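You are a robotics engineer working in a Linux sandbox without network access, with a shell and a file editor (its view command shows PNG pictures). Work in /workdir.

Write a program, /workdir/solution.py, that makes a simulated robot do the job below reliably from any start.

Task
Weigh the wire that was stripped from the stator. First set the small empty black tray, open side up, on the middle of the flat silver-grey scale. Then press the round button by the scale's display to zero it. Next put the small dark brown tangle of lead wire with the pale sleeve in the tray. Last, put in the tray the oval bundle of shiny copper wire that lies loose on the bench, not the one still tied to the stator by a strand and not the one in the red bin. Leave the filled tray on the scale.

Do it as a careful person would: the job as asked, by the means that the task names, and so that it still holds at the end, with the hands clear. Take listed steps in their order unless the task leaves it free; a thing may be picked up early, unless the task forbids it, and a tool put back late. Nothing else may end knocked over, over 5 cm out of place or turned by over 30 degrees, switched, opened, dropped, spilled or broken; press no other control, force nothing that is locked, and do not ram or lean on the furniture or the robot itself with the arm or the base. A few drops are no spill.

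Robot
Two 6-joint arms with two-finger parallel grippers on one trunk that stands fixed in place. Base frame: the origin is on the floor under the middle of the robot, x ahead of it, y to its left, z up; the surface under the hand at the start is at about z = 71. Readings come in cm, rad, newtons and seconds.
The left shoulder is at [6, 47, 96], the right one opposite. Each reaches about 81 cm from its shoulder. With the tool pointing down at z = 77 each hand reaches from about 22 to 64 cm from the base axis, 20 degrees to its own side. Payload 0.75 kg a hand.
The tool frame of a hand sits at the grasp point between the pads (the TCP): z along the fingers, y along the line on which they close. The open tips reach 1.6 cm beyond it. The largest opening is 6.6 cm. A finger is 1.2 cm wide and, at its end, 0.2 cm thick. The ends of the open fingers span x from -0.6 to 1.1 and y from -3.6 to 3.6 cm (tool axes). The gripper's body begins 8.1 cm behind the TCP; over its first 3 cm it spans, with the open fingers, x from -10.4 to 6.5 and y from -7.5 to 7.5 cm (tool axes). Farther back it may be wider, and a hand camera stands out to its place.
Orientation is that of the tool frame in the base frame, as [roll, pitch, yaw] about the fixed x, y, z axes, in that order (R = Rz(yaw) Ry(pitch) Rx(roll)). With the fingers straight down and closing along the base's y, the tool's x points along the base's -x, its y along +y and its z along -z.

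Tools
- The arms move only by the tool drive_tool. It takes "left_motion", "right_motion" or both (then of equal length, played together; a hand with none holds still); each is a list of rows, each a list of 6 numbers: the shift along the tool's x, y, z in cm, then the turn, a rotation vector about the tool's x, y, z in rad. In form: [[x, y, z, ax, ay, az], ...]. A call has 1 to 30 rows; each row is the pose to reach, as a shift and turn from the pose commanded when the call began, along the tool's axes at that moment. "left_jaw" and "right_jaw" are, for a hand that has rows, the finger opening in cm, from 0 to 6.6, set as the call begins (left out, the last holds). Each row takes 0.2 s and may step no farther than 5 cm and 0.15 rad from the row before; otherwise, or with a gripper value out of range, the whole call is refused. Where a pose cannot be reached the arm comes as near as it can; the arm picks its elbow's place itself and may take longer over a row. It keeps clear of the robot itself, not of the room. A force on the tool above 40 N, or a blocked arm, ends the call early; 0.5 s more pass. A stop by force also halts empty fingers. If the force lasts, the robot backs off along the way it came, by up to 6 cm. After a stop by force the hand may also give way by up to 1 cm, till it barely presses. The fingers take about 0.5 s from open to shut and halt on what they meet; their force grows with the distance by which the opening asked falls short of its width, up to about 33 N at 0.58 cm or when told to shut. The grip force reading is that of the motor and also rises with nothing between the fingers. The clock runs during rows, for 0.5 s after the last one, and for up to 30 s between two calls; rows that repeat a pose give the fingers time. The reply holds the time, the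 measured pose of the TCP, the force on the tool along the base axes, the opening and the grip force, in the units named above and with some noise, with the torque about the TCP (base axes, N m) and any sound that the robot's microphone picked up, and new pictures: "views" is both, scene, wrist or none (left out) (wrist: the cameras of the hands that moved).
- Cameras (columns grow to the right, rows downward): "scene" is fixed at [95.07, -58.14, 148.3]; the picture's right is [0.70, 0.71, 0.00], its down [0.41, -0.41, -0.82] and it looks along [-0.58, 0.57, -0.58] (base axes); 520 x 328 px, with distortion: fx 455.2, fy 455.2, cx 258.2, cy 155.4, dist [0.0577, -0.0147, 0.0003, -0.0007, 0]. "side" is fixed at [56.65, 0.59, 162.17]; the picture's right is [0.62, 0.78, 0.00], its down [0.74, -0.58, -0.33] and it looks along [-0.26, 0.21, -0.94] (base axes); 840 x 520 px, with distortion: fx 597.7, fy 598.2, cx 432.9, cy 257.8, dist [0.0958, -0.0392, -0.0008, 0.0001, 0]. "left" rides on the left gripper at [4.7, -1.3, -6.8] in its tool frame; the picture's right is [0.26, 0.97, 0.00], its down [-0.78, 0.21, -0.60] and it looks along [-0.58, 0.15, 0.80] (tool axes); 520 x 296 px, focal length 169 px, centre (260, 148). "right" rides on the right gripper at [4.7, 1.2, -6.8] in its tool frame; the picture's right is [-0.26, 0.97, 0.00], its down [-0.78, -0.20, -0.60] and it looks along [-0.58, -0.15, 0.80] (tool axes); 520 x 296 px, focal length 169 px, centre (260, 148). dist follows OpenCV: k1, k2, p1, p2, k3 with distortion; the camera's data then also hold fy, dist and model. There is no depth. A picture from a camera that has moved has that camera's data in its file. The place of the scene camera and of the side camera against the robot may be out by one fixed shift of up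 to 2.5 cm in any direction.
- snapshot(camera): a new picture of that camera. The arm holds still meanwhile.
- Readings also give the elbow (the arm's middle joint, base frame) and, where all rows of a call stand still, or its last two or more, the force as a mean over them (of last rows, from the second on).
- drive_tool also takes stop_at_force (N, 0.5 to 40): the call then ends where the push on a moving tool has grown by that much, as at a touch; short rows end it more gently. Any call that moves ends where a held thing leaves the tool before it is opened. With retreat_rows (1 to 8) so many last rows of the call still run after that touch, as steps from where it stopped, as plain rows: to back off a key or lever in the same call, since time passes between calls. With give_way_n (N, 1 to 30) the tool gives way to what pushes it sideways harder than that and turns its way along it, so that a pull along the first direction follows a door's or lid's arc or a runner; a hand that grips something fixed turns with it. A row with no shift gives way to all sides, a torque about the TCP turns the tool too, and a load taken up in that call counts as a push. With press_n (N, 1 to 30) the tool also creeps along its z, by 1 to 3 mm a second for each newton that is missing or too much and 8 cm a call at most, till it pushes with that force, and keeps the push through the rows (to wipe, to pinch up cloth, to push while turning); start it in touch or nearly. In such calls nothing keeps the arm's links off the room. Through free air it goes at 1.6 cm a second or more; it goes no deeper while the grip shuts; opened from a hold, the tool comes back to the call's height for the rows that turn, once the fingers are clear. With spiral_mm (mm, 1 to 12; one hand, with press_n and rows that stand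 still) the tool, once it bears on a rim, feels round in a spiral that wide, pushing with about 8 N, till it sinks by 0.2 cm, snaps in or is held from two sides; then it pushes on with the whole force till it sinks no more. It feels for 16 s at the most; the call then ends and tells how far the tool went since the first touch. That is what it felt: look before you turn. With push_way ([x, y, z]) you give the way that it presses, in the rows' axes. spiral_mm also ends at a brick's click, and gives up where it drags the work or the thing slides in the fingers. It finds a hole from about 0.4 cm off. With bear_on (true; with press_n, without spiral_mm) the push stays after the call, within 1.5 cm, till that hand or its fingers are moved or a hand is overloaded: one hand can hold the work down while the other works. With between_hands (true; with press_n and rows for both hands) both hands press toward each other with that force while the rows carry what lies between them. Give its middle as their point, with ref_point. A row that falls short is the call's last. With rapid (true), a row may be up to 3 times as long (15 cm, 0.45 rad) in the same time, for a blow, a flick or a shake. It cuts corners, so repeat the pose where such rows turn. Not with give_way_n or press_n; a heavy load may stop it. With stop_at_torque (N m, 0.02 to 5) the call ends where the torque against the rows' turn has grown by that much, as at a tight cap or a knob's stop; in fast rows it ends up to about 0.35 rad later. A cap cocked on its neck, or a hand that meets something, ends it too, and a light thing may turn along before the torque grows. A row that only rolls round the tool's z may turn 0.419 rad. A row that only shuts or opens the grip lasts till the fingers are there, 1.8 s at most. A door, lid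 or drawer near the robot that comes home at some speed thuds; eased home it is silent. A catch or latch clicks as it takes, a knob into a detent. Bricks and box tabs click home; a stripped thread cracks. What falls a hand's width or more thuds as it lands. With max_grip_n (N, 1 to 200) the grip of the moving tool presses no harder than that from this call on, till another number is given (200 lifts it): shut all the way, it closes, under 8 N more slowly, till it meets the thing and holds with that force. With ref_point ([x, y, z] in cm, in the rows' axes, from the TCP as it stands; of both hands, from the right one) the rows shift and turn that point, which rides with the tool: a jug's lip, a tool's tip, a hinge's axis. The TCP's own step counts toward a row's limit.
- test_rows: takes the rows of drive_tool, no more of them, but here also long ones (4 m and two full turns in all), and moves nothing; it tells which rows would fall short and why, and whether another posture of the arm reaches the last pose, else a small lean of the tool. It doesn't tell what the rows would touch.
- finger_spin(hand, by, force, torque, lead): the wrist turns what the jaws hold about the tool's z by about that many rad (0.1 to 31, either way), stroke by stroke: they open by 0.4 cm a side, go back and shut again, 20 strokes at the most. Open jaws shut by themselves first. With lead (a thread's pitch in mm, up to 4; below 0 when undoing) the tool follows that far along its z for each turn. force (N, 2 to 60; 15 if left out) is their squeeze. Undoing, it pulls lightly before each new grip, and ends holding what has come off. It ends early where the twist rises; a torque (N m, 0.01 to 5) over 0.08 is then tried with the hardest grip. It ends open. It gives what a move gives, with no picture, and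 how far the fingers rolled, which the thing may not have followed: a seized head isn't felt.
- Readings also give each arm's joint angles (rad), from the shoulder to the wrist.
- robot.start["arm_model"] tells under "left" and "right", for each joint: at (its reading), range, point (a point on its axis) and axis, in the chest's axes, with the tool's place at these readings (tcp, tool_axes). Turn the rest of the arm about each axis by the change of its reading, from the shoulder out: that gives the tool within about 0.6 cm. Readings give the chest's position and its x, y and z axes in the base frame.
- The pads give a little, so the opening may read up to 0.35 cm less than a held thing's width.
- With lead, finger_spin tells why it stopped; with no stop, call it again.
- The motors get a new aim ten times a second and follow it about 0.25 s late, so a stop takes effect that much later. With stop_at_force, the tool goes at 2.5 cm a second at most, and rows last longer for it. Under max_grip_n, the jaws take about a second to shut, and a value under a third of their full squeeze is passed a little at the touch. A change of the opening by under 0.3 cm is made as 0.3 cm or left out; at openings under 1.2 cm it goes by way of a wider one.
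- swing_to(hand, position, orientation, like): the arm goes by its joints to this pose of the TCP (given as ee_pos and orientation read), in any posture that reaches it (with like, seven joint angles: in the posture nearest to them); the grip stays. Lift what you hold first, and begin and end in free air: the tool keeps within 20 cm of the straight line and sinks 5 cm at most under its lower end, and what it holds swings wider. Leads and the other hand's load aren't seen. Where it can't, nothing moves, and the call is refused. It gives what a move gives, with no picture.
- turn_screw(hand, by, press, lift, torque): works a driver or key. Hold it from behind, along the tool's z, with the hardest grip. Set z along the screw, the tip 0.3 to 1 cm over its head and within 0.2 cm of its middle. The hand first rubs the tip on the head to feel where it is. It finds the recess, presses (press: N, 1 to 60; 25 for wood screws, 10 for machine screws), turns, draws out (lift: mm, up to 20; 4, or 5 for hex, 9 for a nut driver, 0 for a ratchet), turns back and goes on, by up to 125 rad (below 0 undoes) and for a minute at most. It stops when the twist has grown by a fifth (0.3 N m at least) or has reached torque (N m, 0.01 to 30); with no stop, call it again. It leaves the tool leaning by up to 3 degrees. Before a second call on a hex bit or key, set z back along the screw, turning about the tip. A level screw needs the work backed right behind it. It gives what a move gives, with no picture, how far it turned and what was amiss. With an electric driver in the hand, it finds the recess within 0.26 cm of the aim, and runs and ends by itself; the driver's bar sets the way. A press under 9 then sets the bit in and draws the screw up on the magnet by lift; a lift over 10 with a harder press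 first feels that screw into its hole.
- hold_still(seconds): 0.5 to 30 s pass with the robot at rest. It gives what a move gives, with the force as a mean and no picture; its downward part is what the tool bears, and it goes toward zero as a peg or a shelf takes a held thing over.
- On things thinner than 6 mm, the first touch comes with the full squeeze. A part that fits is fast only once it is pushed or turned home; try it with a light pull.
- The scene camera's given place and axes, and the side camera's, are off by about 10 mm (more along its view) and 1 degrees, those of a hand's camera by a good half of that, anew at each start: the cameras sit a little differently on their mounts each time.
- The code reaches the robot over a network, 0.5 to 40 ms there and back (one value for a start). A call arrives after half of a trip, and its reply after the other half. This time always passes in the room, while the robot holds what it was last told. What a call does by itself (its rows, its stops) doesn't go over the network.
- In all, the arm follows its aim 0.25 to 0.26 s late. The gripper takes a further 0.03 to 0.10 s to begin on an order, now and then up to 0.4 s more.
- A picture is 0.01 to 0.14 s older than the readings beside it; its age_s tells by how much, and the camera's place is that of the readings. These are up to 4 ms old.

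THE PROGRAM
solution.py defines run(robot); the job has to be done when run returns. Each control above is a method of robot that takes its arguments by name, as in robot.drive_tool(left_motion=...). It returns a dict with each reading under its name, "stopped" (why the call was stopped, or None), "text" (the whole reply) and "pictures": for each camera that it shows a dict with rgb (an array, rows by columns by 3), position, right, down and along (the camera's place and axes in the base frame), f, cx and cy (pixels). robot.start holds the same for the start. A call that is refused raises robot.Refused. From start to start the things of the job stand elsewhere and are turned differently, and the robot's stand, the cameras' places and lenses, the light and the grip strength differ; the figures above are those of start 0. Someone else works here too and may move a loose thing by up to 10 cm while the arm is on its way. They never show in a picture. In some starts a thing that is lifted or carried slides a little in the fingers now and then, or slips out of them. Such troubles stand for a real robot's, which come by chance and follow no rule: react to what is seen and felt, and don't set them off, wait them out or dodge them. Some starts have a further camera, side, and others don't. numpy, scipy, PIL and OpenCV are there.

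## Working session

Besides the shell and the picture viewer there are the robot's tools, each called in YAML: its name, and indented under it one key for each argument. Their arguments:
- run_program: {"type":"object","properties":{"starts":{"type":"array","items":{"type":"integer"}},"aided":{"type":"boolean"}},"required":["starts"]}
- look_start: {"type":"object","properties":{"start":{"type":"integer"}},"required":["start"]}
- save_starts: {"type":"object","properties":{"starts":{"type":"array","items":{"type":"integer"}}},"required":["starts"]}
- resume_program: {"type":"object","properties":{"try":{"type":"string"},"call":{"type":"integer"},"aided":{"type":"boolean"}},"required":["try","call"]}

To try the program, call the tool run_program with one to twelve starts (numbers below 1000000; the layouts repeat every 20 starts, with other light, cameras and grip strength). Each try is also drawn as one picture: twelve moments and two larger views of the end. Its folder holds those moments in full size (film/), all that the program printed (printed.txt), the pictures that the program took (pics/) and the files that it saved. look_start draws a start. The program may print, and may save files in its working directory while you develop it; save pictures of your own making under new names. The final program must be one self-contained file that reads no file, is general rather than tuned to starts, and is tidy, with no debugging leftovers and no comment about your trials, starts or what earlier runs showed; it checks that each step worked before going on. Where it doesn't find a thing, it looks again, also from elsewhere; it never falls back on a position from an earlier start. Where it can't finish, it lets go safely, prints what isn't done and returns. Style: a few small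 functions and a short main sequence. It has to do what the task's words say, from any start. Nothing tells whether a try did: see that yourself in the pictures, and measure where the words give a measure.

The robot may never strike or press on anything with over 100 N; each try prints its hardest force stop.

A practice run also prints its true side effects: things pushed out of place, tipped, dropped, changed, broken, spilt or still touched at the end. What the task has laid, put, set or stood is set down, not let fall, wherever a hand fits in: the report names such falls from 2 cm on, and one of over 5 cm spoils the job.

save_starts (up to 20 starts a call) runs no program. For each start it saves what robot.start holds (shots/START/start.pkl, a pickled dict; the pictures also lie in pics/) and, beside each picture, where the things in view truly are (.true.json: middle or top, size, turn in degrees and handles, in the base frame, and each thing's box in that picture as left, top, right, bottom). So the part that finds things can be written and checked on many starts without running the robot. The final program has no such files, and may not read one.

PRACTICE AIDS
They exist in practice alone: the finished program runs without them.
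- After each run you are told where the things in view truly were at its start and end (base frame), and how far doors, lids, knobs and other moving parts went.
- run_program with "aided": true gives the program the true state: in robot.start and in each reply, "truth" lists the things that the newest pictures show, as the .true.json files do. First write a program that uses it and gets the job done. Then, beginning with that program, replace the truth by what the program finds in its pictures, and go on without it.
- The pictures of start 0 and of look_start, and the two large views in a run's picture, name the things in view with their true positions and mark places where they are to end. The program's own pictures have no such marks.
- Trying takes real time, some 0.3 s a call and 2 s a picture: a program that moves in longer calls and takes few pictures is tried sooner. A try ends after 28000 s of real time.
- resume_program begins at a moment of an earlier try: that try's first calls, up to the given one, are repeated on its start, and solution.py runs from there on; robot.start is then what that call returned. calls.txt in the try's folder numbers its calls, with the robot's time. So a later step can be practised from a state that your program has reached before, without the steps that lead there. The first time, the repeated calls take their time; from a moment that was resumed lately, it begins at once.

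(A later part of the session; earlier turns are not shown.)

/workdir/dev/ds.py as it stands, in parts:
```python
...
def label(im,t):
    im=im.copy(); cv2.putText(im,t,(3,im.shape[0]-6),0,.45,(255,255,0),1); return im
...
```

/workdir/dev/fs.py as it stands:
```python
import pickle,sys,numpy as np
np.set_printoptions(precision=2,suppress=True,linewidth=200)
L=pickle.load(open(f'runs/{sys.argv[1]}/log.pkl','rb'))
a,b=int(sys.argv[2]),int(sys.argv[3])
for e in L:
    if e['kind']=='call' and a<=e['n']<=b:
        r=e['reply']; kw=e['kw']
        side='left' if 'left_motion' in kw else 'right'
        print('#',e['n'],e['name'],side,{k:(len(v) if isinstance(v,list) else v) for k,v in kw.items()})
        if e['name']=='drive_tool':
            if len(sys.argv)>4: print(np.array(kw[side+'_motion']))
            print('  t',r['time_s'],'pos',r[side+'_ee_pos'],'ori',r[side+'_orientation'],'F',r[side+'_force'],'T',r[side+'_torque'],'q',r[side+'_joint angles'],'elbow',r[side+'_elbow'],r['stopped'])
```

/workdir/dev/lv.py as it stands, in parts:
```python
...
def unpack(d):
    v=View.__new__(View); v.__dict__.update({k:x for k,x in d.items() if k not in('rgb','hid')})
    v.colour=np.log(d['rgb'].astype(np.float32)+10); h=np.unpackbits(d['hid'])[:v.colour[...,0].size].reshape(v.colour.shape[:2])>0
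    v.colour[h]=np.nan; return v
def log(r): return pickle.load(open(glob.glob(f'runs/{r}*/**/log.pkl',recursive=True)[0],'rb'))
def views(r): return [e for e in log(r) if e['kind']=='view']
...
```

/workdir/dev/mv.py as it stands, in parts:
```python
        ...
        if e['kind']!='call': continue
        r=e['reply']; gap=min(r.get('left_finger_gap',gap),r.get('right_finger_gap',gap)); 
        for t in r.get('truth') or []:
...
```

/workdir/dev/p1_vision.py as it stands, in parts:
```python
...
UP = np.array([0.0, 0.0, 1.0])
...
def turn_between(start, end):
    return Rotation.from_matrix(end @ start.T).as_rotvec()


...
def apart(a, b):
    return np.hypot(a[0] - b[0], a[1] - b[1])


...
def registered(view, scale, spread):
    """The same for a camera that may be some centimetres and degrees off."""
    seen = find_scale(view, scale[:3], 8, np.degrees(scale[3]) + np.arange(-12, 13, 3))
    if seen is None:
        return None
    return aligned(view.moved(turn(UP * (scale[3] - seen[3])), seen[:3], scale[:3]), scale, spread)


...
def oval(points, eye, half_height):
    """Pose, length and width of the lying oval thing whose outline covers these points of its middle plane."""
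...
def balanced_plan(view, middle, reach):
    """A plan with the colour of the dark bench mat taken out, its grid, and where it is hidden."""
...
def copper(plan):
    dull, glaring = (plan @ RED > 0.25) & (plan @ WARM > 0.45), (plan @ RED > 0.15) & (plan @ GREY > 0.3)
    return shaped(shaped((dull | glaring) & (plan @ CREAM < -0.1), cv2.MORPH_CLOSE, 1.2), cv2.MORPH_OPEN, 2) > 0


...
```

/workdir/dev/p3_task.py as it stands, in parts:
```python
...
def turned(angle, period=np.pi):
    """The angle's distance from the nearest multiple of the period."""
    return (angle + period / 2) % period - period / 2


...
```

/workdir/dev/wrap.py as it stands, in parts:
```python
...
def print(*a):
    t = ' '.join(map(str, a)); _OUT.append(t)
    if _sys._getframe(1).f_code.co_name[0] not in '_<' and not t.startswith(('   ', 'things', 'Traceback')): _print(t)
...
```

View /workdir/runs/015_start1003/film.png

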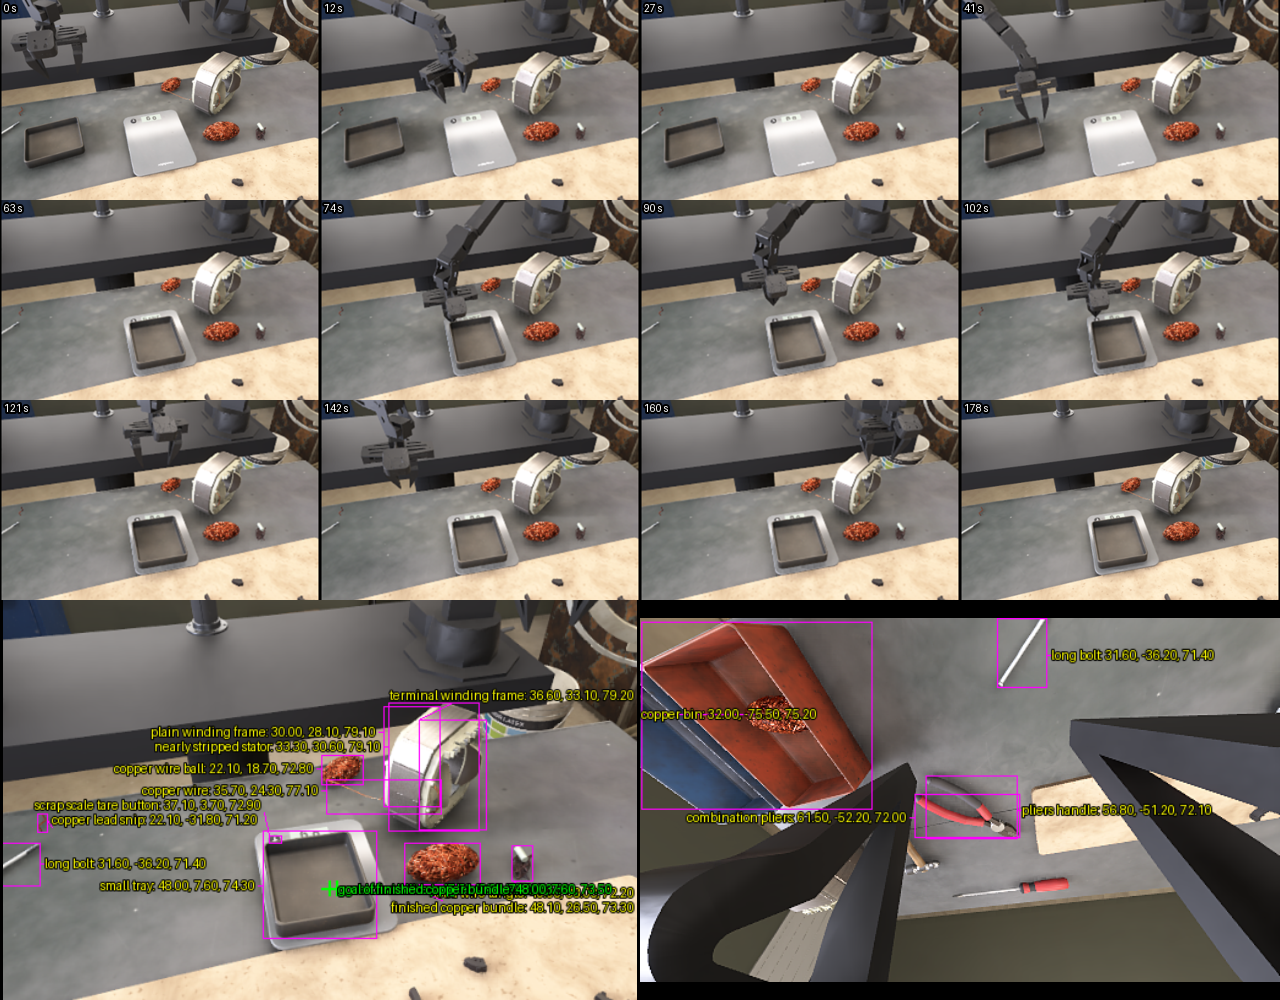

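```bash
cd /workdir; grep "tare/touch" runs/01[2345]_*/out.txt | sed 's/runs.//; s/.out.txt//; s/persist.tare.touch//' | cut -c1-150; python dev/fs.py 015_start1003 36 38 | cut -c1-250; grep -n "" runs/015_start1003/out.txt | sed -n '76,100p' | cut -c1-160
```

```text
012_start414:#39 t68 l  5 to [32.09  4.29 73.67] err [-0.    0.13  0.75] deg [ 0.2 -0.1 -0.2] F [-13.5  23.   18.6] gap 0.0
013_start435:#41 t73 l  5 to [37.37  0.26 73.67] err [0.11 0.15 0.83] deg [ 0.1 -0.2 -0.3] F [-11.6  16.4  12.1] gap 0.0
013_start456:#39 t65 r  5 to [32.45 -2.18 73.67] err [-0.1  -0.01  0.76] deg [-0.3  0.2  0.1] F [-14.8 -22.6  17.7] gap 0.0
013_start477:#38 t64 r  5 to [32.8  -0.69 73.67] err [0.1  0.2  0.74] deg [-0.1  0.3  0.4] F [-13.7 -22.3  16.1] gap 0.0
013_start498:#39 t67 r  5 to [33.51 -3.65 73.67] err [0.04 0.17 0.89] deg [ 0.2 -0.   0.3] F [-12.6 -20.6  19.3] gap 0.0
013_start519:#39 t74 r  5 to [31.44 -2.15 73.67] err [-0.05  0.2   0.9 ] deg [ 0.4 -0.   0.1] F [-11.2 -18.6  18.2] gap 0.0
013_start520:#40 t70 l  5 to [35.38  7.3  73.67] err [ 0.17 -0.15  0.85] deg [-0.7 -0.4  0.2] F [-5.3  6.  11.8] gap 0.0
013_start541:#38 t72 l  5 to [37.81  4.16 73.67] err [ 0.15 -0.18  0.7 ] deg [-0.6 -0.1 -0.1] F [-3.4  4.5 10.6] gap 0.0
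013_start562:#41 t76 r  5 to [32.1  -1.67 73.67] err [ 0.01 -0.09  0.82] deg [-0.1 -0.2  0.4] F [-11.1 -21.2  17.8] gap 0.0
013_start586:#39 t68 l  5 to [34.29  7.44 73.67] err [0.01 0.02 0.75] deg [ 0.1 -0.1  0. ] F [-1.6  0.6 19. ] gap 0.0
013_start607:#40 t66 r  5 to [32.32 -1.83 73.67] err [-0.11 -0.03  0.83] deg [0.1 0.1 0.5] F [-10.8 -16.7  18.1] gap 0.0
014_start477:#38 t71 r  5 to [32.25 -1.32 73.67] err [0.01 0.13 0.77] deg [ 0.  -0.1 -0. ] F [-12.4 -21.3  17.4] gap 0.0
014_start519:#38 t79 l  5 to [31.39 -2.14 73.67] err [ 0.04 -0.06  0.94] deg [ 0.2  0.1 -0.1] F [-12.5  24.7  16.2] gap 0.0
014_start586:#72 t128 l  5 to [34.31  7.45 73.67] err [0.08 0.09 0.64] deg [-0.2  0.   0.1] F [ 0.8 -1.5 20.3] gap 0.0
014_start628:#43 t79 l  5 to [31.34  3.85 73.67] err [-0.03 -0.1   0.63] deg [-0.1  0.   0. ] F [ 2.5 -3.  16.9] gap 0.0
014_start649:#39 t82 l  5 to [38.4   3.38 73.67] err [ 0.01 -0.04  0.74] deg [-0.3  0.3  0.1] F [-16.3  20.7  15. ] gap 0.0
014_start670:#40 t72 r  5 to [32.54 -5.82 73.67] err [-0.05 -0.05  0.93] deg [-0.4 -0.3  0.1] F [-11.5 -17.1  20.5] gap 0.0
014_start691:#40 t75 l  5 to [32.78  3.86 73.67] err [ 0.12 -0.17  0.89] deg [-0.5 -0.3  0. ] F [-12.7  19.5   9.8] gap 0.0
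014_start712:#42 t80 l  5 to [38.82  0.82 73.67] err [ 0.22 -0.38  0.8 ] deg [-0.3 -0.3  0. ] F [-15.7  26.3  13.3] gap 0.0
014_start733:#44 t78 r  5 to [33.41 -2.21 73.67] err [0.04 0.06 0.73] deg [ 0.1 -0.1 -0. ] F [ -9.3 -16.8  14.6] gap 0.0
014_start755:#51 t100 l  5 to [35.28  0.41 73.67] err [-0.18  0.04  0.72] deg [ 0.1 -0.1  0.3] F [ 0.9  0.7 16.8] gap 0.0
014_start776:#39 t72 r  5 to [32.8  -2.39 73.67] err [0.06 0.02 0.79] deg [-0.1 -0.3  0. ] F [ -8.4 -14.5  17.7] gap 0.0
014_start798:#38 t72 r  5 to [33.22 -4.72 73.67] err [-0.03  0.28  0.92] deg [ 0.4 -0.   0.4] F [ -6.1 -11.6  16.2] gap 0.0
015_start1000:#51 t93 l  5 to [32.2  10.39 73.67] err [-0.09  0.07  0.83] deg [0.1 0.4 0.1] F [-17.6  24.3  20.9] gap 0.0
015_start1001:#39 t78 l  5 to [39.3  -1.07 73.67] err [-0.1   0.03  0.74] deg [ 0.2  0.2 -0.3] F [ 2.7 -2.6 20.4] gap 0.0
015_start1002:#47 t87 l  5 to [33.48 -3.65 73.67] err [0.08 0.05 0.91] deg [ 0.2 -0.3 -0.1] F [-7.1 14.7 16.4] gap 0.0
015_start1003:#66 t114 l  5 to [38.55  1.06 73.67] err [ 0.41 -0.45  2.  ] deg [-0.9 -0.8 -0.3] F [-13.9  19.1  26.5] gap 0.0
015_start1004:#52 t108 l  5 to [36.55 -3.96 73.67] err [-0.02 -0.18  0.66] deg [-0.2  0.  -0.1] F [-14.7  22.8  12.3] gap 0.0
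015_start1005:#40 t78 l  5 to [37.25  0.76 73.67] err [ 0.16 -0.2   0.76] deg [-0.2 -0.5 -0.3] F [-16.7  23.2  14.3] gap 0.0
015_start1006:#39 t72 l  5 to [31.9   7.76 73.67] err [0.1  0.   0.68] deg [-0.3 -0.3  0.2] F [-4.2  5.7 16. ] gap 0.0
015_start1007:#40 t74 l  5 to [34.16 -0.54 73.67] err [ 0.15 -0.18  0.89] deg [-0.5 -0.2 -0.1] F [-10.8  22.    7.5] gap 0.0
015_start1008:#37 t72 l  5 to [30.35  0.37 73.67] err [ 0.03 -0.01  0.76] deg [-0.2 -0.3  0. ] F [ 0.1  1.  16.5] gap 0.0
015_start1009:#62 t126 l  5 to [36.25  1.66 73.67] err [ 0.04 -0.11  0.83] deg [-0.1  0.1 -0.2] F [-2.7  5.7 16.7] gap 0.0
015_start1010:#39 t69 r  5 to [32.85 -8.58 73.67] err [-0.1  -0.06  0.86] deg [-0.3  0.4  0.2] F [-10.4 -15.1  20.2] gap 0.0
015_start1011:#54 t109 l  5 to [32.6   1.18 73.67] err [ 0.07 -0.09  0.8 ] deg [-0.4 -0.2  0. ] F [-4.   8.1 14.9] gap 0.0
# 36 drive_tool left {'left_motion': 6}
  t 72.5 pos [38.32, 2.91, 75.78] ori [-3.122, -0.056, -2.989] F [3.4, -2.1, 5.3] T [0.32, 0.35, 0.05] q [0.916, 0.946, 0.0, 1.073, 0.065, 1.134, 1.04] elbow [22.9, 24.91, 108.71] None
# 37 drive_tool left {'left_motion': 6}
  t 74.3 pos [38.36, 2.49, 74.73] ori [-3.107, -0.051, -2.993] F [-1.7, 1.1, 0.3] T [-0.34, -0.16, 0.09] q [0.92, 0.967, 0.0, 1.068, 0.07, 1.101, 1.037] elbow [22.98, 24.71, 108.11] stopped in row 6 (left hand): the force on the tool passed its limit
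# 38 drive_tool left {'left_motion': 4}
  t 75.8 pos [38.11, 3.19, 80.86] ori [-3.136, -0.061, -2.988] F [3.3, -5.7, -8.9] T [-0.39, -0.2, 0.03] q [0.918, 0.86, 0.0, 1.061, 0.059, 1.246, 1.051] elbow [22.2, 25.9, 111.08] None
76:#64 t111 l persist/tare/move 5 to [38.55  1.06 76.57] err [ 0.13 -0.2   0.72] deg [-0.1 -0.   0.2] F [ 0.7 -1.1  5.5] gap 0.0
77:#65 t112 l persist/tare/move 1 to [38.55  1.06 76.57] err [ 0.03 -0.08  0.04] deg [-0.3 -0.1 -0.2] F [ 1.6 -3.1  4.9] gap 0.0
78:   #66 STOP None HEARD click
79:#66 t114 l persist/tare/touch 5 to [38.55  1.06 73.67] err [ 0.41 -0.45  2.  ] deg [-0.9 -0.8 -0.3] F [-13.9  19.1  26.5] gap 0.0
80:#67 t116 l persist/tare/move 8 to [38.55  1.06 82.57] err [-0.05  0.17 -0.77] deg [ 0.6  0.2 -0.1] F [-0.2 -0.2 -9.2] gap 0.0
81:#68 t117 l persist/tare/view_display/look_from/travel 1 to [38.55  1.06 82.57] err [-0.07 -0.08  0.02] deg [-0.   0.3  0.2] F [ 0.6 -1.1 -8.6] gap 0.0
82:#69 grip 6.6 -> 6.6 0.1
83:#71 t121 l persist/tare/view_display/inspect/look_at/look_from/travel 6 to [41.46  6.68 95.8 ] err [-0.01  0.19  0.  ] deg [ 0.  -0.3  0.4] F [ 0.1 -1.3 -8.3
84:find scale persist/tare/view_display/inspect None
85:find tray persist/tare/view_display/inspect None
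86:find tangle persist/tare/view_display/inspect None
87:find bundle persist/tare/view_display/inspect None
88:plan tray left pick [49.33 11.89 75.42] z [ 0.  0. -1.] x [-1.    0.02  0.  ] place [42.14  7.02 75.42] z [ 0.  0. -1.] x [ 0.01 -1.    0.  ]
89:#73 t123 l persist/tare/view_display/inspect/approach/look_from/travel 2 to [45.78  5.65 92.8 ] err [-0.07 -0.01  0.48] deg [-0.8 -0.1 -0. ] F [-17.4  17.1  
90:find tray persist/tare/view_display/inspect/approach None
91:#75 t127 l persist/tare/view_display/inspect/approach/sightings/park/travel 14 to [ 34.75  41.62 103.07] err [ 0.34 -0.05  0.21] deg [-1.  -0.3 -0.4] F [12.5
92:find tray persist/tare/view_display/inspect/approach/sightings [ 46.15   7.33  72.8  177.68]
93:plan tray left pick [46.31  1.01 75.42] z [ 0.  0. -1.] x [-1.    0.04  0.  ] place [42.16  6.18 75.42] z [ 0.  0. -1.] x [-0.01  1.    0.  ]
94:#77 t131 l persist/tare/view_display/inspect/approach/look_from/travel 14 to [43.15  7.45 92.8 ] err [ 0.17  0.46 -0.8 ] deg [0.9 0.2 0.4] F [-13.   15.4  -2
95:find tray persist/tare/view_display/inspect/approach None
96:find tray persist/tare/view_display/inspect/approach/sightings [48.21  8.12 72.8  -2.39]
97:plan tray left pick [48.37  1.8  75.42] z [ 0.  0. -1.] x [-1.    0.04  0.  ] place [42.16  6.18 75.42] z [ 0.  0. -1.] x [-0.01  1.    0.  ]
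98:#80 t133 l persist/tare/view_display/inspect/approach/look_from/travel 1 to [45.22  8.24 92.8 ] err [-0.06 -0.09 -0.06] deg [ 0.3 -0.1 -0.1] F [-15.4  13.3  
99:find tray persist/tare/view_display/inspect/approach None
100:#82 t134 l persist/tare/view_display/inspect/approach/sightings/look_at/look_from/travel 2 to [42. 10. 94.] err [ 0.05  0.13 -0.31] deg [ 0.3  0.4 -0.3] F [
```

```bash
cd /workdir; grep -n "" runs/015_start1008/out.txt | sed -n '1,22p;50,95p' | cut -c1-190; cat dev/lv.py
```

```text
1:camera left [ 0.5  -0.07  0.2   0.01  0.   -0.  ]
2:camera right [-0.33  0.09 -0.09 -0.01 -0.    0.  ]
3:#1 t2 l persist/survey/sightings/park/travel 6 to [ 33.01  44.65 102.  ] err [-0.05  0.03  0.01] deg [-0.4  0.  -0.1] F [13.9 -2.1  2.6] gap 6.59
4:#2 t6 r persist/survey/sightings/park/travel 15 to [ 33.01 -44.65 102.  ] err [-0.12  0.02 -0.19] deg [0.9 0.3 0.1] F [ 0.2  1.7 -9.7] gap 6.59
5:find scale persist/survey/sightings [38.54  5.85 72.8  -0.1 ]
6:#4 t11 r persist/survey/calibrate/look_at/look_from/travel 16 to [35.04 -0.21 95.8 ] err [ 0.2  -0.19 -0.99] deg [-1.5 -0.  -0.2] F [-18.7 -29.6  -7.9] gap 6.59
7:calibrated right [-2.75 -2.79 -0.09] [-0.6   0.2  -0.67]
8:#6 t12 r persist/survey/calibrate/look_at/look_from/travel 4 to [33.54 -2.8  83.66] err [-0.19 -0.11 -0.55] deg [-0.5  0.3  0.2] F [ 6.  10.7  2.7] gap 6.59
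9:calibrated right [-2.39 -2.45  0.06] [-1.55  0.72 -1.01]
10:#8 t17 r persist/survey/calibrate/look_at/look_from/park/travel 18 to [ 30.62 -47.1  102.06] err [-0.13  0.01 -0.02] deg [ 2.3 -0.2 -0.1] F [-0.2  2.1 -9.2] gap 6.59
11:#9 t21 l persist/survey/calibrate/look_at/look_from/travel 14 to [31.54  5.85 95.8 ] err [-0.01  0.15 -0.91] deg [ 1.4  0.1 -0.1] F [-11.1  18.9  -4. ] gap 6.59
12:calibrated left [-3.03 -2.57  0.1 ] [-1.52  0.2  -4.51]
13:#11 t22 l persist/survey/calibrate/look_at/look_from/travel 4 to [31.54  5.85 85.8 ] err [ 0.08 -0.32  0.27] deg [-0.5 -0.3 -0.2] F [ 2.5 -3.8  5.7] gap 6.59
14:calibrated left [-2.76 -2.46  0.32] [-1.65  0.4  -3.91]
15:#13 t26 l persist/survey/park/travel 15 to [ 30.25  42.19 102.32] err [-0.16  0.13 -0.13] deg [-0.8  0.3  0. ] F [ 0.8 -1.1 -8.6] gap 6.59
16:find stator persist/survey [ 25.6  28.2  71.  132. ]
17:find tray persist/survey [ 34.89 -16.38  71.    60.78]
18:find tangle persist/survey [38.99 41.81 71.   83.82]
19:find bundle persist/survey [ 40.28  25.29  71.   102.81]
20:#16 t30 l persist/survey/look_at/look_from/travel 7 to [ 18.6  28.2 106. ] err [-0.07  0.02 -0.16] deg [ 0.9 -0.2  0.1] F [-5.3  8.3 -9.3] gap 6.59
21:find stator persist/survey [ 26.2  29.4  71.  126. ]
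22:plan tray right pick [ 31.55 -22.89  73.68] z [ 0.22 -0.12 -0.97] x [-0.85  0.47 -0.25] place [40.59 -1.46 75.48] z [ 0.25 -0.   -0.97] x [-0.97  0.   -0.25]
50:calibrated left [-2.4  -2.54  0.03] [-0.73  2.39 -3.76]
51:plan tangle left pick [39.05 42.38 72.77] z [-0.03 -0.25 -0.97] x [-0.1  -0.96  0.25] place [37.84  2.53 74.95] z [-0.17 -0.18 -0.97] x [-0.68 -0.69  0.25]
52:#42 t83 l persist/put/approach/look_from/travel 24 to [39.28 44.51 81.66] err [ 0.07 -0.61 -0.16] deg [-1.9  0.1 -0.1] F [15.3  1.6 -5.6] gap 6.59
53:find tangle persist/put/approach [37.7  41.25 71.   78.24]
54:#44 grip 5.0 -> 5.0 0.0
55:#45 t87 l persist/put/carry/move 4 to [38.07 43.03 77.61] err [ 0.03  0.23 -0.04] deg [ 0.1  0.3 -0. ] F [4.5 2.  6.5] gap 5.0
56:#46 t89 l persist/put/carry/take/touch 9 to [37.82 41.81 72.77] err [ 0.15 -0.06  0.06] deg [-0.  -0.2  0.2] F [4.2 1.9 9.8] gap 5.02
57:   #47 STOP stopped in row 1 (left hand): the force on the tool passed its limit at 40 N (the readings are from after the stop); the commanded pose is now the measured one HEARD None
58:#48 grip 3.73 -> 3.74 0.0
59:#49 t94 l persist/put/carry/let_go/move 6 to [37.75 41.78 79.78] err [-0.24  0.02 -0.24] deg [ 0.4  0.5 -0.1] F [ -2.6   0.4 -11. ] gap 3.74
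60:Trouble with 'put the tangle in the tray': stopped in row 1 (left hand): the force on the tool passed its limit at 40 N (the readings are from after the stop); the commanded pose is now t
61:plan tangle left pick [37.74 41.77 72.77] z [-0.05 -0.24 -0.97] x [-0.2  -0.95  0.25] place [37.84  2.53 74.95] z [-0.17 -0.18 -0.97] x [-0.68 -0.69  0.25]
62:#50 t95 l persist/put/approach/look_from/travel 2 to [38.18 43.87 81.66] err [-0.14 -0.09 -0.04] deg [-0.2  0.3  0. ] F [ -2.8  -2.4 -10.7] gap 3.74
63:#51 grip 6.6 -> 6.59 0.0
64:find tangle persist/put/approach [36.9  41.35 71.   76.59]
65:#53 grip 5.0 -> 5.0 0.1
66:#54 t100 l persist/put/carry/move 4 to [37.32 43.12 77.61] err [0.11 0.08 0.02] deg [-0.3  0.   0.3] F [3.4 1.6 6.1] gap 5.0
67:#55 t103 l persist/put/carry/take/touch 9 to [37.03 41.91 72.77] err [0.09 0.04 0.06] deg [ 0.1 -0.4 -0. ] F [4.6 1.  8.9] gap 5.0
68:#56 grip 0.0 -> 2.13 27.9
69:#57 t107 l persist/put/carry/move 6 to [37.03 41.91 79.67] err [ 0.07 -0.04  0.03] deg [ 0.3 -0.2 -0.8] F [ -3.    0.8 -10.4] gap 2.13
70:#58 t111 l persist/put/carry/set_down/travel 18 to [37.84  2.53 79.67] err [ 0.39  0.56 -0.76] deg [ 1.3 -0.3  0.4] F [-13.9  14.8   3.9] gap 2.13
71:#59 t112 l persist/put/carry/set_down/move 1 to [37.84  2.53 79.67] err [-0.17  0.02 -0.59] deg [ 0.5  0.4 -0.2] F [ 4.7 -4.7 -7.4] gap 2.13
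72:#60 t113 l persist/put/carry/set_down/move 1 to [37.84  2.53 79.67] err [ 0.03 -0.14  0.12] deg [-0.3  0.1  0. ] F [ 12.3 -14.7  -6.6] gap 2.13
73:#61 t116 l persist/put/carry/set_down/touch 8 to [37.84  2.53 74.85] err [ 0.21 -0.11  0.56] deg [-0.5 -0.4 -0. ] F [-0.7  0.4  5.2] gap 2.13
74:#62 grip 3.33 -> 3.33 0.0
75:#63 t119 l persist/put/carry/let_go/move 6 to [38.02  2.45 82.29] err [-0.08  0.2  -0.06] deg [ 0.  -0.3  0.1] F [-2.1  2.4 -9.1] gap 3.33
76:#64 t121 l persist/put/inspect/look_at/look_from/travel 5 to [34.28  2.35 95.8 ] err [ 0.09 -0.13  0.34] deg [-0.2 -0.4  0.2] F [-2.5  3.6 -8.4] gap 3.33
77:#65 grip 6.6 -> 6.59 0.1
78:find scale persist/put/inspect None
79:find tray persist/put/inspect [39.91  6.64 72.8  89.71]
80:find tangle persist/put/inspect [  37.19    2.35   73.18 -136.45]
81:find bundle persist/put/inspect None
82:plan bundle left pick [40.04 25.71 73.5 ] z [-0.39  0.33 -0.86] x [ 0.36 -0.81 -0.47] place [40.15  9.06 75.68] z [ 0.07  0.51 -0.86] x [-0.5  -0.73 -0.47]
83:#67 t128 l persist/put/approach/look_from/travel 20 to [46.07 19.41 81.24] err [-0.07 -0.29  0.1 ] deg [-0.8  0.5 -0.4] F [-28.4  17.1   1.8] gap 6.59
84:find bundle persist/put/approach None
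85:#69 t134 l persist/put/approach/sightings/park/travel 26 to [ 30.61  42.11 102.03] err [-0.3  -0.05  0.14] deg [-0.7 -0.9  0.5] F [12.8 -2.3  2.4] gap 6.59
86:find bundle persist/put/approach/sightings [ 40.29  25.26  71.   103.07]
87:plan bundle left pick [40.04 25.67 73.5 ] z [-0.39  0.33 -0.86] x [ 0.36 -0.81 -0.47] place [40.15  9.06 75.68] z [ 0.07  0.51 -0.86] x [-0.5  -0.73 -0.47]
88:#71 t141 l persist/put/approach/look_from/travel 26 to [46.1  19.41 81.24] err [-0.11  0.3  -0.61] deg [ 0.6  0.6 -0. ] F [-13.1   8.6   2.9] gap 6.59
89:find bundle persist/put/approach None
90:find bundle persist/put/approach/sightings None
91:#74 t143 l persist/put/approach/sightings/look_at/look_from/travel 7 to [36.5  23.94 94.  ] err [-0.13  0.03 -0.04] deg [ 0.  -0.1 -0.1] F [14.8 -9.3  1.1] gap 6.59
92:find bundle persist/put/approach/sightings [ 39.73  25.25  71.   101.38]
93:plan bundle left pick [39.5  25.67 73.5 ] z [-0.38  0.34 -0.86] x [ 0.34 -0.82 -0.47] place [40.15  9.06 75.68] z [ 0.07  0.51 -0.86] x [-0.5  -0.73 -0.47]
94:#76 t146 l persist/put/approach/look_from/travel 7 to [45.38 19.23 81.24] err [ 0.22  0.04 -0.06] deg [ 0.3 -0.2 -0.1] F [-28.6  17.6   1.9] gap 6.59
95:find bundle persist/put/approach None
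import sys,pickle,glob; sys.path.insert(0,'dev')
from t_common import *
def unpack(d):
    v=View.__new__(View); v.__dict__.update({k:x for k,x in d.items() if k not in('rgb','hid')})
    v.colour=np.log(d['rgb'].astype(np.float32)+10); h=np.unpackbits(d['hid'])[:v.colour[...,0].size].reshape(v.colour.shape[:2])>0
    v.colour[h]=np.nan; return v
def log(r): return pickle.load(open(glob.glob(f'runs/{r}*/**/log.pkl',recursive=True)[0],'rb'))
def views(r): return [e for e in log(r) if e['kind']=='view']
if __name__=='__main__':
    V=views(sys.argv[1]); ims=[]
    sel=[int(a) for a in sys.argv[2:]] or range(len(V))
    for k in sel:
        e=V[k]; im=cv2.resize(e['view']['rgb'],(520,296)).copy()
        cv2.putText(im,f"{k} #{e['n']} {e['tag']} {e['who']}",(3,290),0,.5,(255,255,0),1); ims.append(im)
    sheet(ims,3)
```

```bash
cd /workdir; python - <<'E'
import sys; sys.path.insert(0,'dev')
from lv import *
for k,e in enumerate(views('015_start1008')[:22]): print(k,e['n'],e['tag'],e['who'])
E
python dev/lv.py 015_start1008 12 13 14 15 16 18
```

```text
0 3 scene persist/survey/sightings
1 5 right persist/survey/calibrate/look_at/look_from
2 7 right persist/survey/calibrate/look_at/look_from
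3 10 left persist/survey/calibrate/look_at/look_from
4 12 left persist/survey/calibrate/look_at/look_from
5 14 scene persist/survey
6 15 side persist/survey
7 17 left persist/survey/look_at/look_from
8 20 right persist/put/approach/look_from
9 32 left persist/put/inspect/look_at/look_from
10 34 left persist/tare/view_display/look_from
11 41 left persist/tare/view_display/look_from
12 43 left persist/put/approach/look_from
13 52 left persist/put/approach/look_from
14 66 left persist/put/inspect/look_at/look_from
15 68 left persist/put/approach/look_from
16 70 scene persist/put/approach/sightings
17 72 left persist/put/approach/look_from
18 73 side persist/put/approach/sightings
19 75 left persist/put/approach/sightings/look_at/look_from
20 77 left persist/put/approach/look_from
21 79 left persist/put/approach/sightings/look_at/look_from
```

View /workdir/dev/v.png

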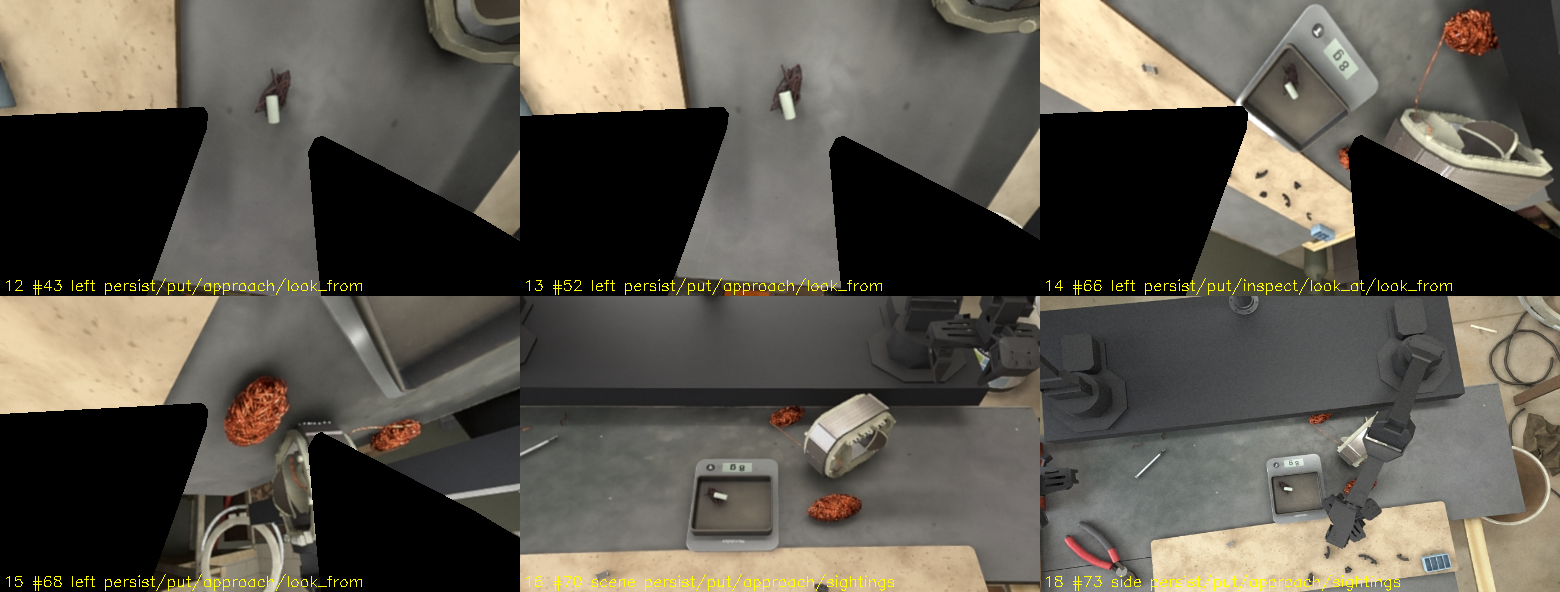

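```bash
cd /workdir; cat dev/t_common.py | head -30; cat > dev/bq.py <<'E'
import sys; sys.path.insert(0,'dev')
from lv import *
rows=[]
for r in sorted(glob.glob('runs/01[2-9]_*')+glob.glob('runs/02*')):
    try: V=views(r[5:])
    except Exception: continue
    n=0
    for k,e in enumerate(V):
        if 'approach/look_from' not in e['who'] or 'bundle' not in e['things']: continue
        v=unpack(e['view']); b=e['things']['bundle']; p=e['hand']['pose']
        if np.linalg.norm(p[0]+p[1]@[-2,0,13]-b[:3])>2.0: continue
        plan,grid,hidden=balanced_plan(v,b[:3]+2.3*UP,16)
        labels,count=ndimage.label(copper(plan)); cut=set(labels[ndimage.binary_dilation(hidden,border_value=1)])
        for j in range(1,count+1):
            pose,l,w=oval(grid[labels==j],v.eye,2.3)
            if apart(pose,b)<4:
                d=b[:3]+2.3*UP-v.eye
                print(r[5:],k,'slant %.0f'%np.degrees(np.arctan2(np.hypot(*d[:2]),-d[2])),'dist %.1f'%np.linalg.norm(d),'l %.1f w %.1f area %.0f'%(l,w,l*w),'cut' if j in cut else '', (pose[:2]-b[:2]).round(1), round(np.degrees(turned(pose[3]-b[3]))))
        n+=1
        if n>2: break
E
python dev/bq.py
```

```text
import sys,pickle,json,glob,time; sys.path.insert(0,'dev')
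from p1_vision import *
np.set_printoptions(precision=2,suppress=True,linewidth=200)
STARTS=list(range(20))+list(range(100,120))+list(range(5020,5040))
def load(i):
    s=pickle.load(open(f'shots/{i}/start.pkl','rb')); T={}
    for j in (i,i%20,i%20+100,i%20+5020):
      for f in glob.glob(f'shots/{j}/pics/*.true.json'):
        for t in json.load(open(f))['things']: T.setdefault(t['name'],t)
    def pose(n,z,dy=0): return np.array([*T[n]['centre'][:2],z,np.radians(T[n]['yaw']+dy)])
    return s,dict(scale=pose('scrap scale',DECK,90),tray=pose('small tray',71),tangle=pose('lead wire tangle',71),bundle=pose('finished copper bundle',71),stator=pose('nearly stripped stator',71))
def wrap(a,p=np.pi): return (a+p/2)%p-p/2
def reg_start(s,T,cam):
    v=View(s['pictures'][cam]); c,sh=snap(v,scale_edges(T['scale']),v.eye,[2,2,2,.015,.015,.015],(20,14,10,6,4,2,2))
    return v.moved(turn(c[3:]),v.eye,v.eye+c[:3]),sh
def reg_start(s,T,cam):
    v=View(s['pictures'][cam])
    p=find_scale(v,T['scale'],6,np.degrees(T['scale'][3])+np.arange(-9,10,3))
    if p is None: return None,0
    v=v.moved(turn(UP*(T['scale'][3]-p[3])),p[:3],T['scale'][:3])
    c,sh=snap(v,scale_edges(T['scale']),T['scale'][:3],[1,1,1.5,.015,.015,.05] if cam in('scene','side') else [1,1,1,.06,.06,.05],(8,6,4,2,2))
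    return v.moved(turn(c[3:]),T['scale'][:3],T['scale'][:3]+c[:3]),sh
def show(p): return np.clip(np.exp(np.nan_to_num(p))-10,0,255).astype(np.uint8)
def grey(a,k): return np.repeat(np.clip(128+np.nan_to_num(a)*k,0,255).astype(np.uint8)[...,None],3,2)
def sheet(ims,n,name='dev/v.png'):
    ims=list(ims)
    while len(ims)%n: ims.append(ims[0]*0)
    cv2.imwrite(name,np.vstack([np.hstack(ims[i:i+n]) for i in range(0,len(ims),n)])[:,:,::-1])Traceback (most recent call last):
  File "/workdir/dev/bq.py", line 18, in <module>
    print(r[5:],k,'slant %.0f'%np.degrees(np.arctan2(np.hypot(*d[:2]),-d[2])),'dist %.1f'%np.linalg.norm(d),'l %.1f w %.1f area %.0f'%(l,w,l*w),'cut' if j in cut else '', (pose[:2]-b[:2]).round(1), round(np.degrees(turned(pose[3]-b[3]))))
                                                                                                                                                                                                                       ^^^^^^
NameError: name 'turned' is not defined. Did you mean: 'turn'?
```

```bash
cd /workdir; sed -i 's/turned(/wrap(/' dev/bq.py; python dev/bq.py
```

```text
012_start414 14 slant 35 dist 19.1 l 10.8 w 5.7 area 61  [-0.1  1. ] 1
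013_start435 14 slant 20 dist 20.7 l 10.3 w 5.5 area 57  [0.4 0.1] 1
013_start456 22 slant 20 dist 18.1 l 10.3 w 5.6 area 57  [-0.4 -0.2] 0
013_start477 14 slant 9 dist 18.6 l 10.0 w 5.3 area 53  [-1.3  0.4] -4
013_start477 16 slant 52 dist 19.3 l 11.1 w 6.1 area 68  [ 0.8 -1.8] 3
013_start498 14 slant 8 dist 19.1 l 10.3 w 5.4 area 55  [-0.   0.1] 1
013_start519 14 slant 3 dist 18.3 l 10.0 w 5.2 area 52  [-0.8  0.1] 0
013_start520 14 slant 23 dist 19.2 l 10.3 w 5.3 area 55  [ 0.1 -0.8] -4
013_start541 14 slant 38 dist 18.5 l 10.6 w 5.3 area 56  [0.9 0.3] 1
013_start541 16 slant 18 dist 17.2 l 10.2 w 5.3 area 54  [0.8 0.3] 2
013_start541 17 slant 27 dist 18.7 l 10.3 w 5.4 area 55  [-0.6 -0.1] -1
013_start562 14 slant 21 dist 19.3 l 10.4 w 5.5 area 57  [-0.5 -0. ] -1
013_start586 14 slant 22 dist 19.3 l 10.0 w 5.3 area 53  [-0.9  0.2] -1
013_start607 14 slant 20 dist 17.9 l 10.7 w 5.6 area 60  [0.1 0.7] 0
014_start477 14 slant 7 dist 18.8 l 10.3 w 5.5 area 57  [-0.3  0. ] -3
014_start519 16 slant 3 dist 18.6 l 10.1 w 5.2 area 53  [-0.2 -0.1] -1
014_start586 21 slant 22 dist 18.9 l 10.0 w 5.3 area 52  [-0.9  0.1] 0
014_start628 17 slant 22 dist 19.3 l 10.6 w 5.7 area 60  [-1.   0.7] 0
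014_start649 15 slant 6 dist 19.0 l 10.2 w 5.2 area 54  [0.6 0.3] -1
014_start670 14 slant 53 dist 18.4 l 14.7 w 6.1 area 90  [ 0.8 -3.5] 2
014_start670 16 slant 18 dist 17.6 l 10.6 w 5.7 area 61  [ 0.2 -0.7] 1
014_start691 14 slant 10 dist 18.5 l 10.0 w 5.2 area 52  [-0. -0.] 0
014_start712 16 slant 22 dist 19.6 l 9.3 w 5.3 area 49  [-0.3  0.6] -1
014_start733 16 slant 10 dist 18.4 l 10.3 w 5.4 area 55  [-0.4  0.1] 0
014_start755 15 slant 21 dist 18.2 l 9.9 w 5.4 area 54  [0.3 0.1] 1
014_start776 14 slant 8 dist 18.3 l 10.2 w 5.4 area 55  [-0.5  0.3] 0
014_start798 14 slant 5 dist 18.4 l 10.3 w 5.3 area 55  [-0.2  0.3] 1
015_start1000 16 slant 21 dist 19.1 l 10.5 w 5.5 area 57  [-0.4 -0.8] -2
015_start1001 14 slant 22 dist 19.2 l 10.1 w 5.3 area 53  [0.1 0.3] -3
015_start1002 15 slant 54 dist 20.0 l 11.0 w 5.6 area 62  [ 0.  -0.2] -3
015_start1004 16 slant 23 dist 18.8 l 9.8 w 5.3 area 52  [ 0.7 -0.8] -1
015_start1005 14 slant 11 dist 19.3 l 9.9 w 5.3 area 52  [0.5 0.6] -1
015_start1006 14 slant 38 dist 19.5 l 11.1 w 5.8 area 65  [-0.6 -0.1] 2
015_start1007 14 slant 20 dist 19.4 l 10.4 w 5.5 area 58  [0.6 0.2] -1
015_start1008 15 slant 56 dist 19.8 l 13.0 w 6.4 area 83  [-1.   1.5] 8
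015_start1008 17 slant 58 dist 19.0 l 13.5 w 6.5 area 88  [-1.2  1.6] 10
015_start1008 20 slant 57 dist 19.7 l 13.0 w 6.4 area 83  [-0.4  1.5] 9
015_start1009 18 slant 22 dist 19.4 l 10.2 w 5.4 area 55  [0.8 0. ] 3
015_start1010 14 slant 40 dist 19.6 l 11.3 w 5.8 area 66  [ 0.5 -1.6] -2
015_start1011 16 slant 10 dist 19.0 l 10.0 w 5.2 area 52  [ 1.  -0.4] -4
```

```bash
cd /workdir; python dev/fs.py 015_start1008 46 48 | cut -c1-260; python dev/fs.py 015_start1008 55 56 | cut -c1-260;  python dev/fs.py 014_start519 47 48 | cut -c1-260; python dev/fs.py 014_start519 56 57 | cut -c1-260; python dev/fs.py 014_start519 65 66 | cut -c1-260; python - <<'E'
import sys; sys.path.insert(0,'dev')
from lv import *
# forces after shutting on each thing
for r in sorted(glob.glob('runs/01[345]_*')):
    try: L=[e for e in log(r[5:]) if e['kind']=='call']
    except Exception: continue
    out=r[5:].ljust(14)
    for a,b in zip(L,L[1:]):
        for s in('left','right'):
            if b['kw'].get(s+'_jaw')==0 and abs(a['reply'][s+'_finger_gap']-5)<.3:
                out+=f" F0 {np.array(a['reply'][s+'_force'])} F1 {np.array(b['reply'][s+'_force'])} d {np.subtract(b['reply'][s+'_ee_pos'],a['reply'][s+'_ee_pos'])} {b['reply'][s+'_finger_gap']}"
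    print(out)
E
```

```text
# 46 drive_tool left {'left_motion': 10}
  t 89.2 pos [40.37, 44.29, 72.8] ori [-3.098, -0.23, -1.717] F [4.2, 1.9, 9.8] T [-0.13, 0.51, -0.16] q [-0.056, 0.532, 0.0, 2.129, 0.475, 0.532, 0.955] elbow [26.29, 48.09, 118.8] None
# 47 drive_tool left {'left_motion': 5, 'left_jaw': 0.0}
  t 90.1 pos [40.13, 44.31, 72.7] ori [-3.101, -0.234, -1.723] F [-0.3, 0.4, 0.4] T [-0.03, -0.02, -0.07] q [-0.059, 0.534, 0.0, 2.133, 0.48, 0.534, 0.942] elbow [26.4, 48.2, 118.79] stopped in row 1 (left hand): the force on the tool passed its limit at 40 N 
# 48 drive_tool left {'left_motion': 5, 'left_jaw': 3.7299999999999995}
  t 91.8 pos [40.15, 44.32, 72.75] ori [-3.103, -0.234, -1.723] F [-4.0, -1.5, 0.0] T [0.14, -0.33, 0.12] q [-0.059, 0.532, 0.0, 2.131, 0.475, 0.539, 0.946] elbow [26.31, 48.19, 118.78] None
# 55 drive_tool left {'left_motion': 10}
  t 102.9 pos [39.52, 44.49, 72.8] ori [-3.096, -0.225, -1.75] F [4.6, 1.0, 8.9] T [-0.08, 0.47, -0.13] q [-0.061, 0.52, 0.0, 2.157, 0.473, 0.524, 0.916] elbow [26.01, 48.2, 119.1] None
# 56 drive_tool left {'left_motion': 5, 'left_jaw': 0.0}
  t 104.7 pos [39.39, 44.43, 72.73] ori [-3.1, -0.227, -1.749] F [-0.3, 0.1, 7.9] T [-0.22, 0.39, -0.16] q [-0.061, 0.522, 0.0, 2.159, 0.476, 0.522, 0.913] elbow [26.11, 48.2, 118.99] None
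# 47 drive_tool left {'left_motion': 10}
  t 96.6 pos [40.62, 42.01, 72.67] ori [-3.119, -0.25, -1.634] F [-8.8, 3.4, 16.0] T [-0.06, 0.71, -0.26] q [0.002, 0.543, 0.0, 2.119, 0.513, 0.531, 1.061] elbow [26.6, 46.99, 118.6] None
# 48 drive_tool left {'left_motion': 5, 'left_jaw': 0.0}
  t 97.5 pos [40.3, 41.94, 72.66] ori [-3.131, -0.253, -1.632] F [-3.7, -0.3, -2.7] T [0.13, -0.35, 0.12] q [0.002, 0.543, 0.0, 2.119, 0.508, 0.543, 1.065] elbow [26.6, 46.99, 118.6] stopped in row 1 (left hand): the force on the tool passed its limit at 40 N 
# 56 drive_tool left {'left_motion': 9}
  t 110.0 pos [40.55, 41.99, 72.7] ori [-3.108, -0.251, -1.677] F [-10.9, 3.2, 13.0] T [-0.01, 0.46, -0.1] q [0.0, 0.541, 0.0, 2.121, 0.517, 0.532, 1.012] elbow [26.59, 47.01, 118.6] None
# 57 drive_tool left {'left_motion': 5, 'left_jaw': 0.0}
  t 110.8 pos [39.73, 42.0, 72.64] ori [-3.135, -0.257, -1.677] F [-4.2, 2.3, 10.0] T [0.18, -0.53, 0.27] q [-0.002, 0.538, 0.0, 2.133, 0.506, 0.548, 1.019] elbow [26.49, 47.02, 118.7] stopped in row 1 (left hand): the force on the tool passed its limit at 51 
# 65 drive_tool left {'left_motion': 9}
  t 123.3 pos [39.91, 41.99, 72.68] ori [-3.119, -0.248, -1.749] F [-11.0, 3.8, 13.5] T [-0.03, 0.49, -0.14] q [0.003, 0.539, 0.0, 2.124, 0.487, 0.553, 0.972] elbow [26.48, 46.89, 118.7] None
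# 66 drive_tool left {'left_motion': 5, 'left_jaw': 0.0}
  t 125.0 pos [39.72, 41.92, 72.64] ori [-3.122, -0.255, -1.756] F [-13.6, 1.6, 16.6] T [-0.1, 0.67, -0.18] q [0.002, 0.541, 0.0, 2.126, 0.496, 0.559, 0.955] elbow [26.51, 46.99, 118.71] NoneTraceback (most recent call last):
  File "<stdin>", line 10, in <module>
KeyError: 'left_finger_gap'
```

```bash
cd /workdir; cat > dev/ab.py <<'E'
import sys; sys.path.insert(0,'dev')
from lv import *
EA=[];EB=[]
for r in sorted(glob.glob('runs/01[345]_*')):
    try: V=views(r[5:])
    except Exception: continue
    if '1003' in r or not any('tare' in e['who'] and e['tag']=='left' for e in V): continue
    k=next(i for i,e in enumerate(V) if 'tare' in e['who']); A=V[k]['hand']; scale=V[k]['things']['scale']
    for e in [e for e in V[k:] if e['tag']=='left' and 'put/inspect/look_at' in e['who']][:2]:
        v=unpack(e['view']); B=e['hand']; t=registered(v,scale,[2,2,2,.06,.06,.05])
        if t is None: print(r,'none'); continue
        p,R=B['pose']; rot=t.axes.T@v.axes; pt=rot@(p-v.eye)+t.eye; Rt=rot@R
        pA=p-B['shift']+A['shift']; RA=A['twist']@B['twist'].T@R
        eB=np.r_[p-pt,np.degrees(turn_between(Rt,R))]; eA=np.r_[pA-pt,np.degrees(turn_between(Rt,RA))]
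        EA.append(eA);EB.append(eB); print(r[5:].ljust(14),'A',eA.round(1),' B',eB.round(1))
for E in EA,EB: E=np.array(E); print(E.mean(0),np.sqrt((E**2).mean(0)))
E
python dev/ab.py | tail -45
```

```text
013_start435   A [ 0.3  2.9  0.9 -7.4  0.4 -0.4]  B [ 0.3  2.8  0.6 -7.4  0.8 -1.1]
013_start435   A [ 0.3 -1.   0.1  2.4 -0.6  0.4]  B [ 0.3 -1.1 -0.2  2.4 -0.2 -0.4]
runs/013_start520 none
013_start520   A [-0.1  0.3 -0.  -0.9 -0.1 -0.1]  B [ 0.1  0.  -0.3 -0.4  0.7 -0.7]
013_start541   A [ 0.6 -0.6  0.2  1.8  0.8  0. ]  B [ 0.9 -0.7 -0.3  2.6  2.4 -0.4]
013_start541   A [ 0.7 -2.2  0.5  5.9  1.1 -0. ]  B [ 1.  -2.2 -0.   6.8  2.7 -0.4]
013_start586   A [ 0.3  0.7  0.  -1.5 -0.2  0.2]  B [ 1.   0.3 -0.3  0.4  2.1  0.8]
runs/013_start586 none
014_start519   A [-0.3  0.1  0.2 -0.4 -0.7 -0.1]  B [-0.1  0.   0.1 -0.1  0.6 -0.2]
runs/014_start519 none
runs/014_start586 none
014_start586   A [ 0.5 -1.3  0.3  3.9  2.2  0.3]  B [ 0.6 -1.5 -0.   5.   3.5  0.4]
014_start628   A [-0.5  0.1  0.2  0.3 -0.2  0.7]  B [-0.4 -0.  -0.1  1.   0.8  0.6]
014_start628   A [-0.5  0.3  0.2 -0.3 -1.1  0.6]  B [-0.4  0.2 -0.   0.4 -0.1  0.5]
014_start649   A [ 0.   0.5 -0.  -1.1  0.2 -0.8]  B [ 0.   0.4 -0.3 -0.5 -0.7 -0.7]
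runs/014_start649 none
014_start691   A [-0.1  0.4  0.  -1.4 -0.2 -1.4]  B [ 0.1  0.3 -0.1 -0.7  1.  -1.4]
runs/014_start691 none
014_start712   A [ 0.3 -0.9  0.1  2.5  1.3 -0. ]  B [ 0.4 -0.9 -0.2  3.3  2.1  0.1]
014_start712   A [-0.2 -0.3 -0.1  0.5 -0.  -0.1]  B [-0.1 -0.3 -0.4  1.3  0.8  0. ]
014_start755   A [ 0.2 -0.5 -0.1  1.  -0.1 -0.7]  B [ 0.5 -0.6 -0.4  1.7  1.1 -0.4]
014_start755   A [ 0.2  0.3  0.2 -1.3  0.3 -1.1]  B [ 0.5  0.2 -0.1 -0.5  1.4 -0.8]
015_start1000  A [ 0.1  0.1 -0.3 -1.1  0.  -1.1]  B [-0.1 -0.  -0.4 -1.  -0.1 -1.1]
runs/015_start1000 none
015_start1001  A [-0.3 -1.6  0.5  4.5 -0.6  0.1]  B [-0.1 -1.7  0.2  5.3  0.2  0.2]
015_start1001  A [-0.1 -0.2  0.2  0.2 -0.1 -0.7]  B [ 0.1 -0.3 -0.2  0.9  0.7 -0.6]
runs/015_start1002 none
runs/015_start1002 none
015_start1004  A [-0.  -0.2  0.   0.5  0.3 -1.3]  B [ 0.3 -0.4 -0.3  0.4  1.4 -0.6]
015_start1004  A [ 0.   0.   0.1  0.3  0.3 -1.9]  B [ 0.4 -0.2 -0.2  0.3  1.4 -1.2]
015_start1005  A [ 0.3  0.5 -0.1 -0.5  0.6  0.7]  B [ 0.5  0.5 -0.2  0.4  0.6  0.6]
015_start1005  A [ 0.2  0.1  0.1 -0.2  0.3  1. ]  B [ 0.4  0.1 -0.1  0.7  0.3  0.9]
015_start1006  A [-0.   0.   0.1  0.   0.5  0.3]  B [-0.  -0.  -0.1  0.7  0.1  0.4]
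runs/015_start1006 none
runs/015_start1007 none
runs/015_start1007 none
015_start1008  A [ 0.3  0.5  0.2 -1.7  0.3  0.8]  B [ 0.7  0.4 -0.1 -0.7  2.2  0.9]
015_start1009  A [-0.1  0.4  0.  -0.8 -0.  -0.5]  B [ 0.2  0.2 -0.2 -0.2  0.6 -0.7]
015_start1009  A [ 0.9 -1.1  0.4  2.6  1.1 -0.4]  B [ 1.1 -1.3  0.1  3.3  1.7 -0.6]
runs/015_start1011 none
015_start1011  A [ 0.1  1.6  0.4 -4.4  0.6 -1.6]  B [ 0.4  1.5  0.1 -3.8  1.5 -1.3]
[ 0.11 -0.04  0.16  0.12  0.23 -0.26] [0.35 0.96 0.27 2.55 0.7  0.8 ]
[ 0.31 -0.16 -0.13  0.77  1.06 -0.26] [0.5  0.96 0.25 2.76 1.43 0.73]
```

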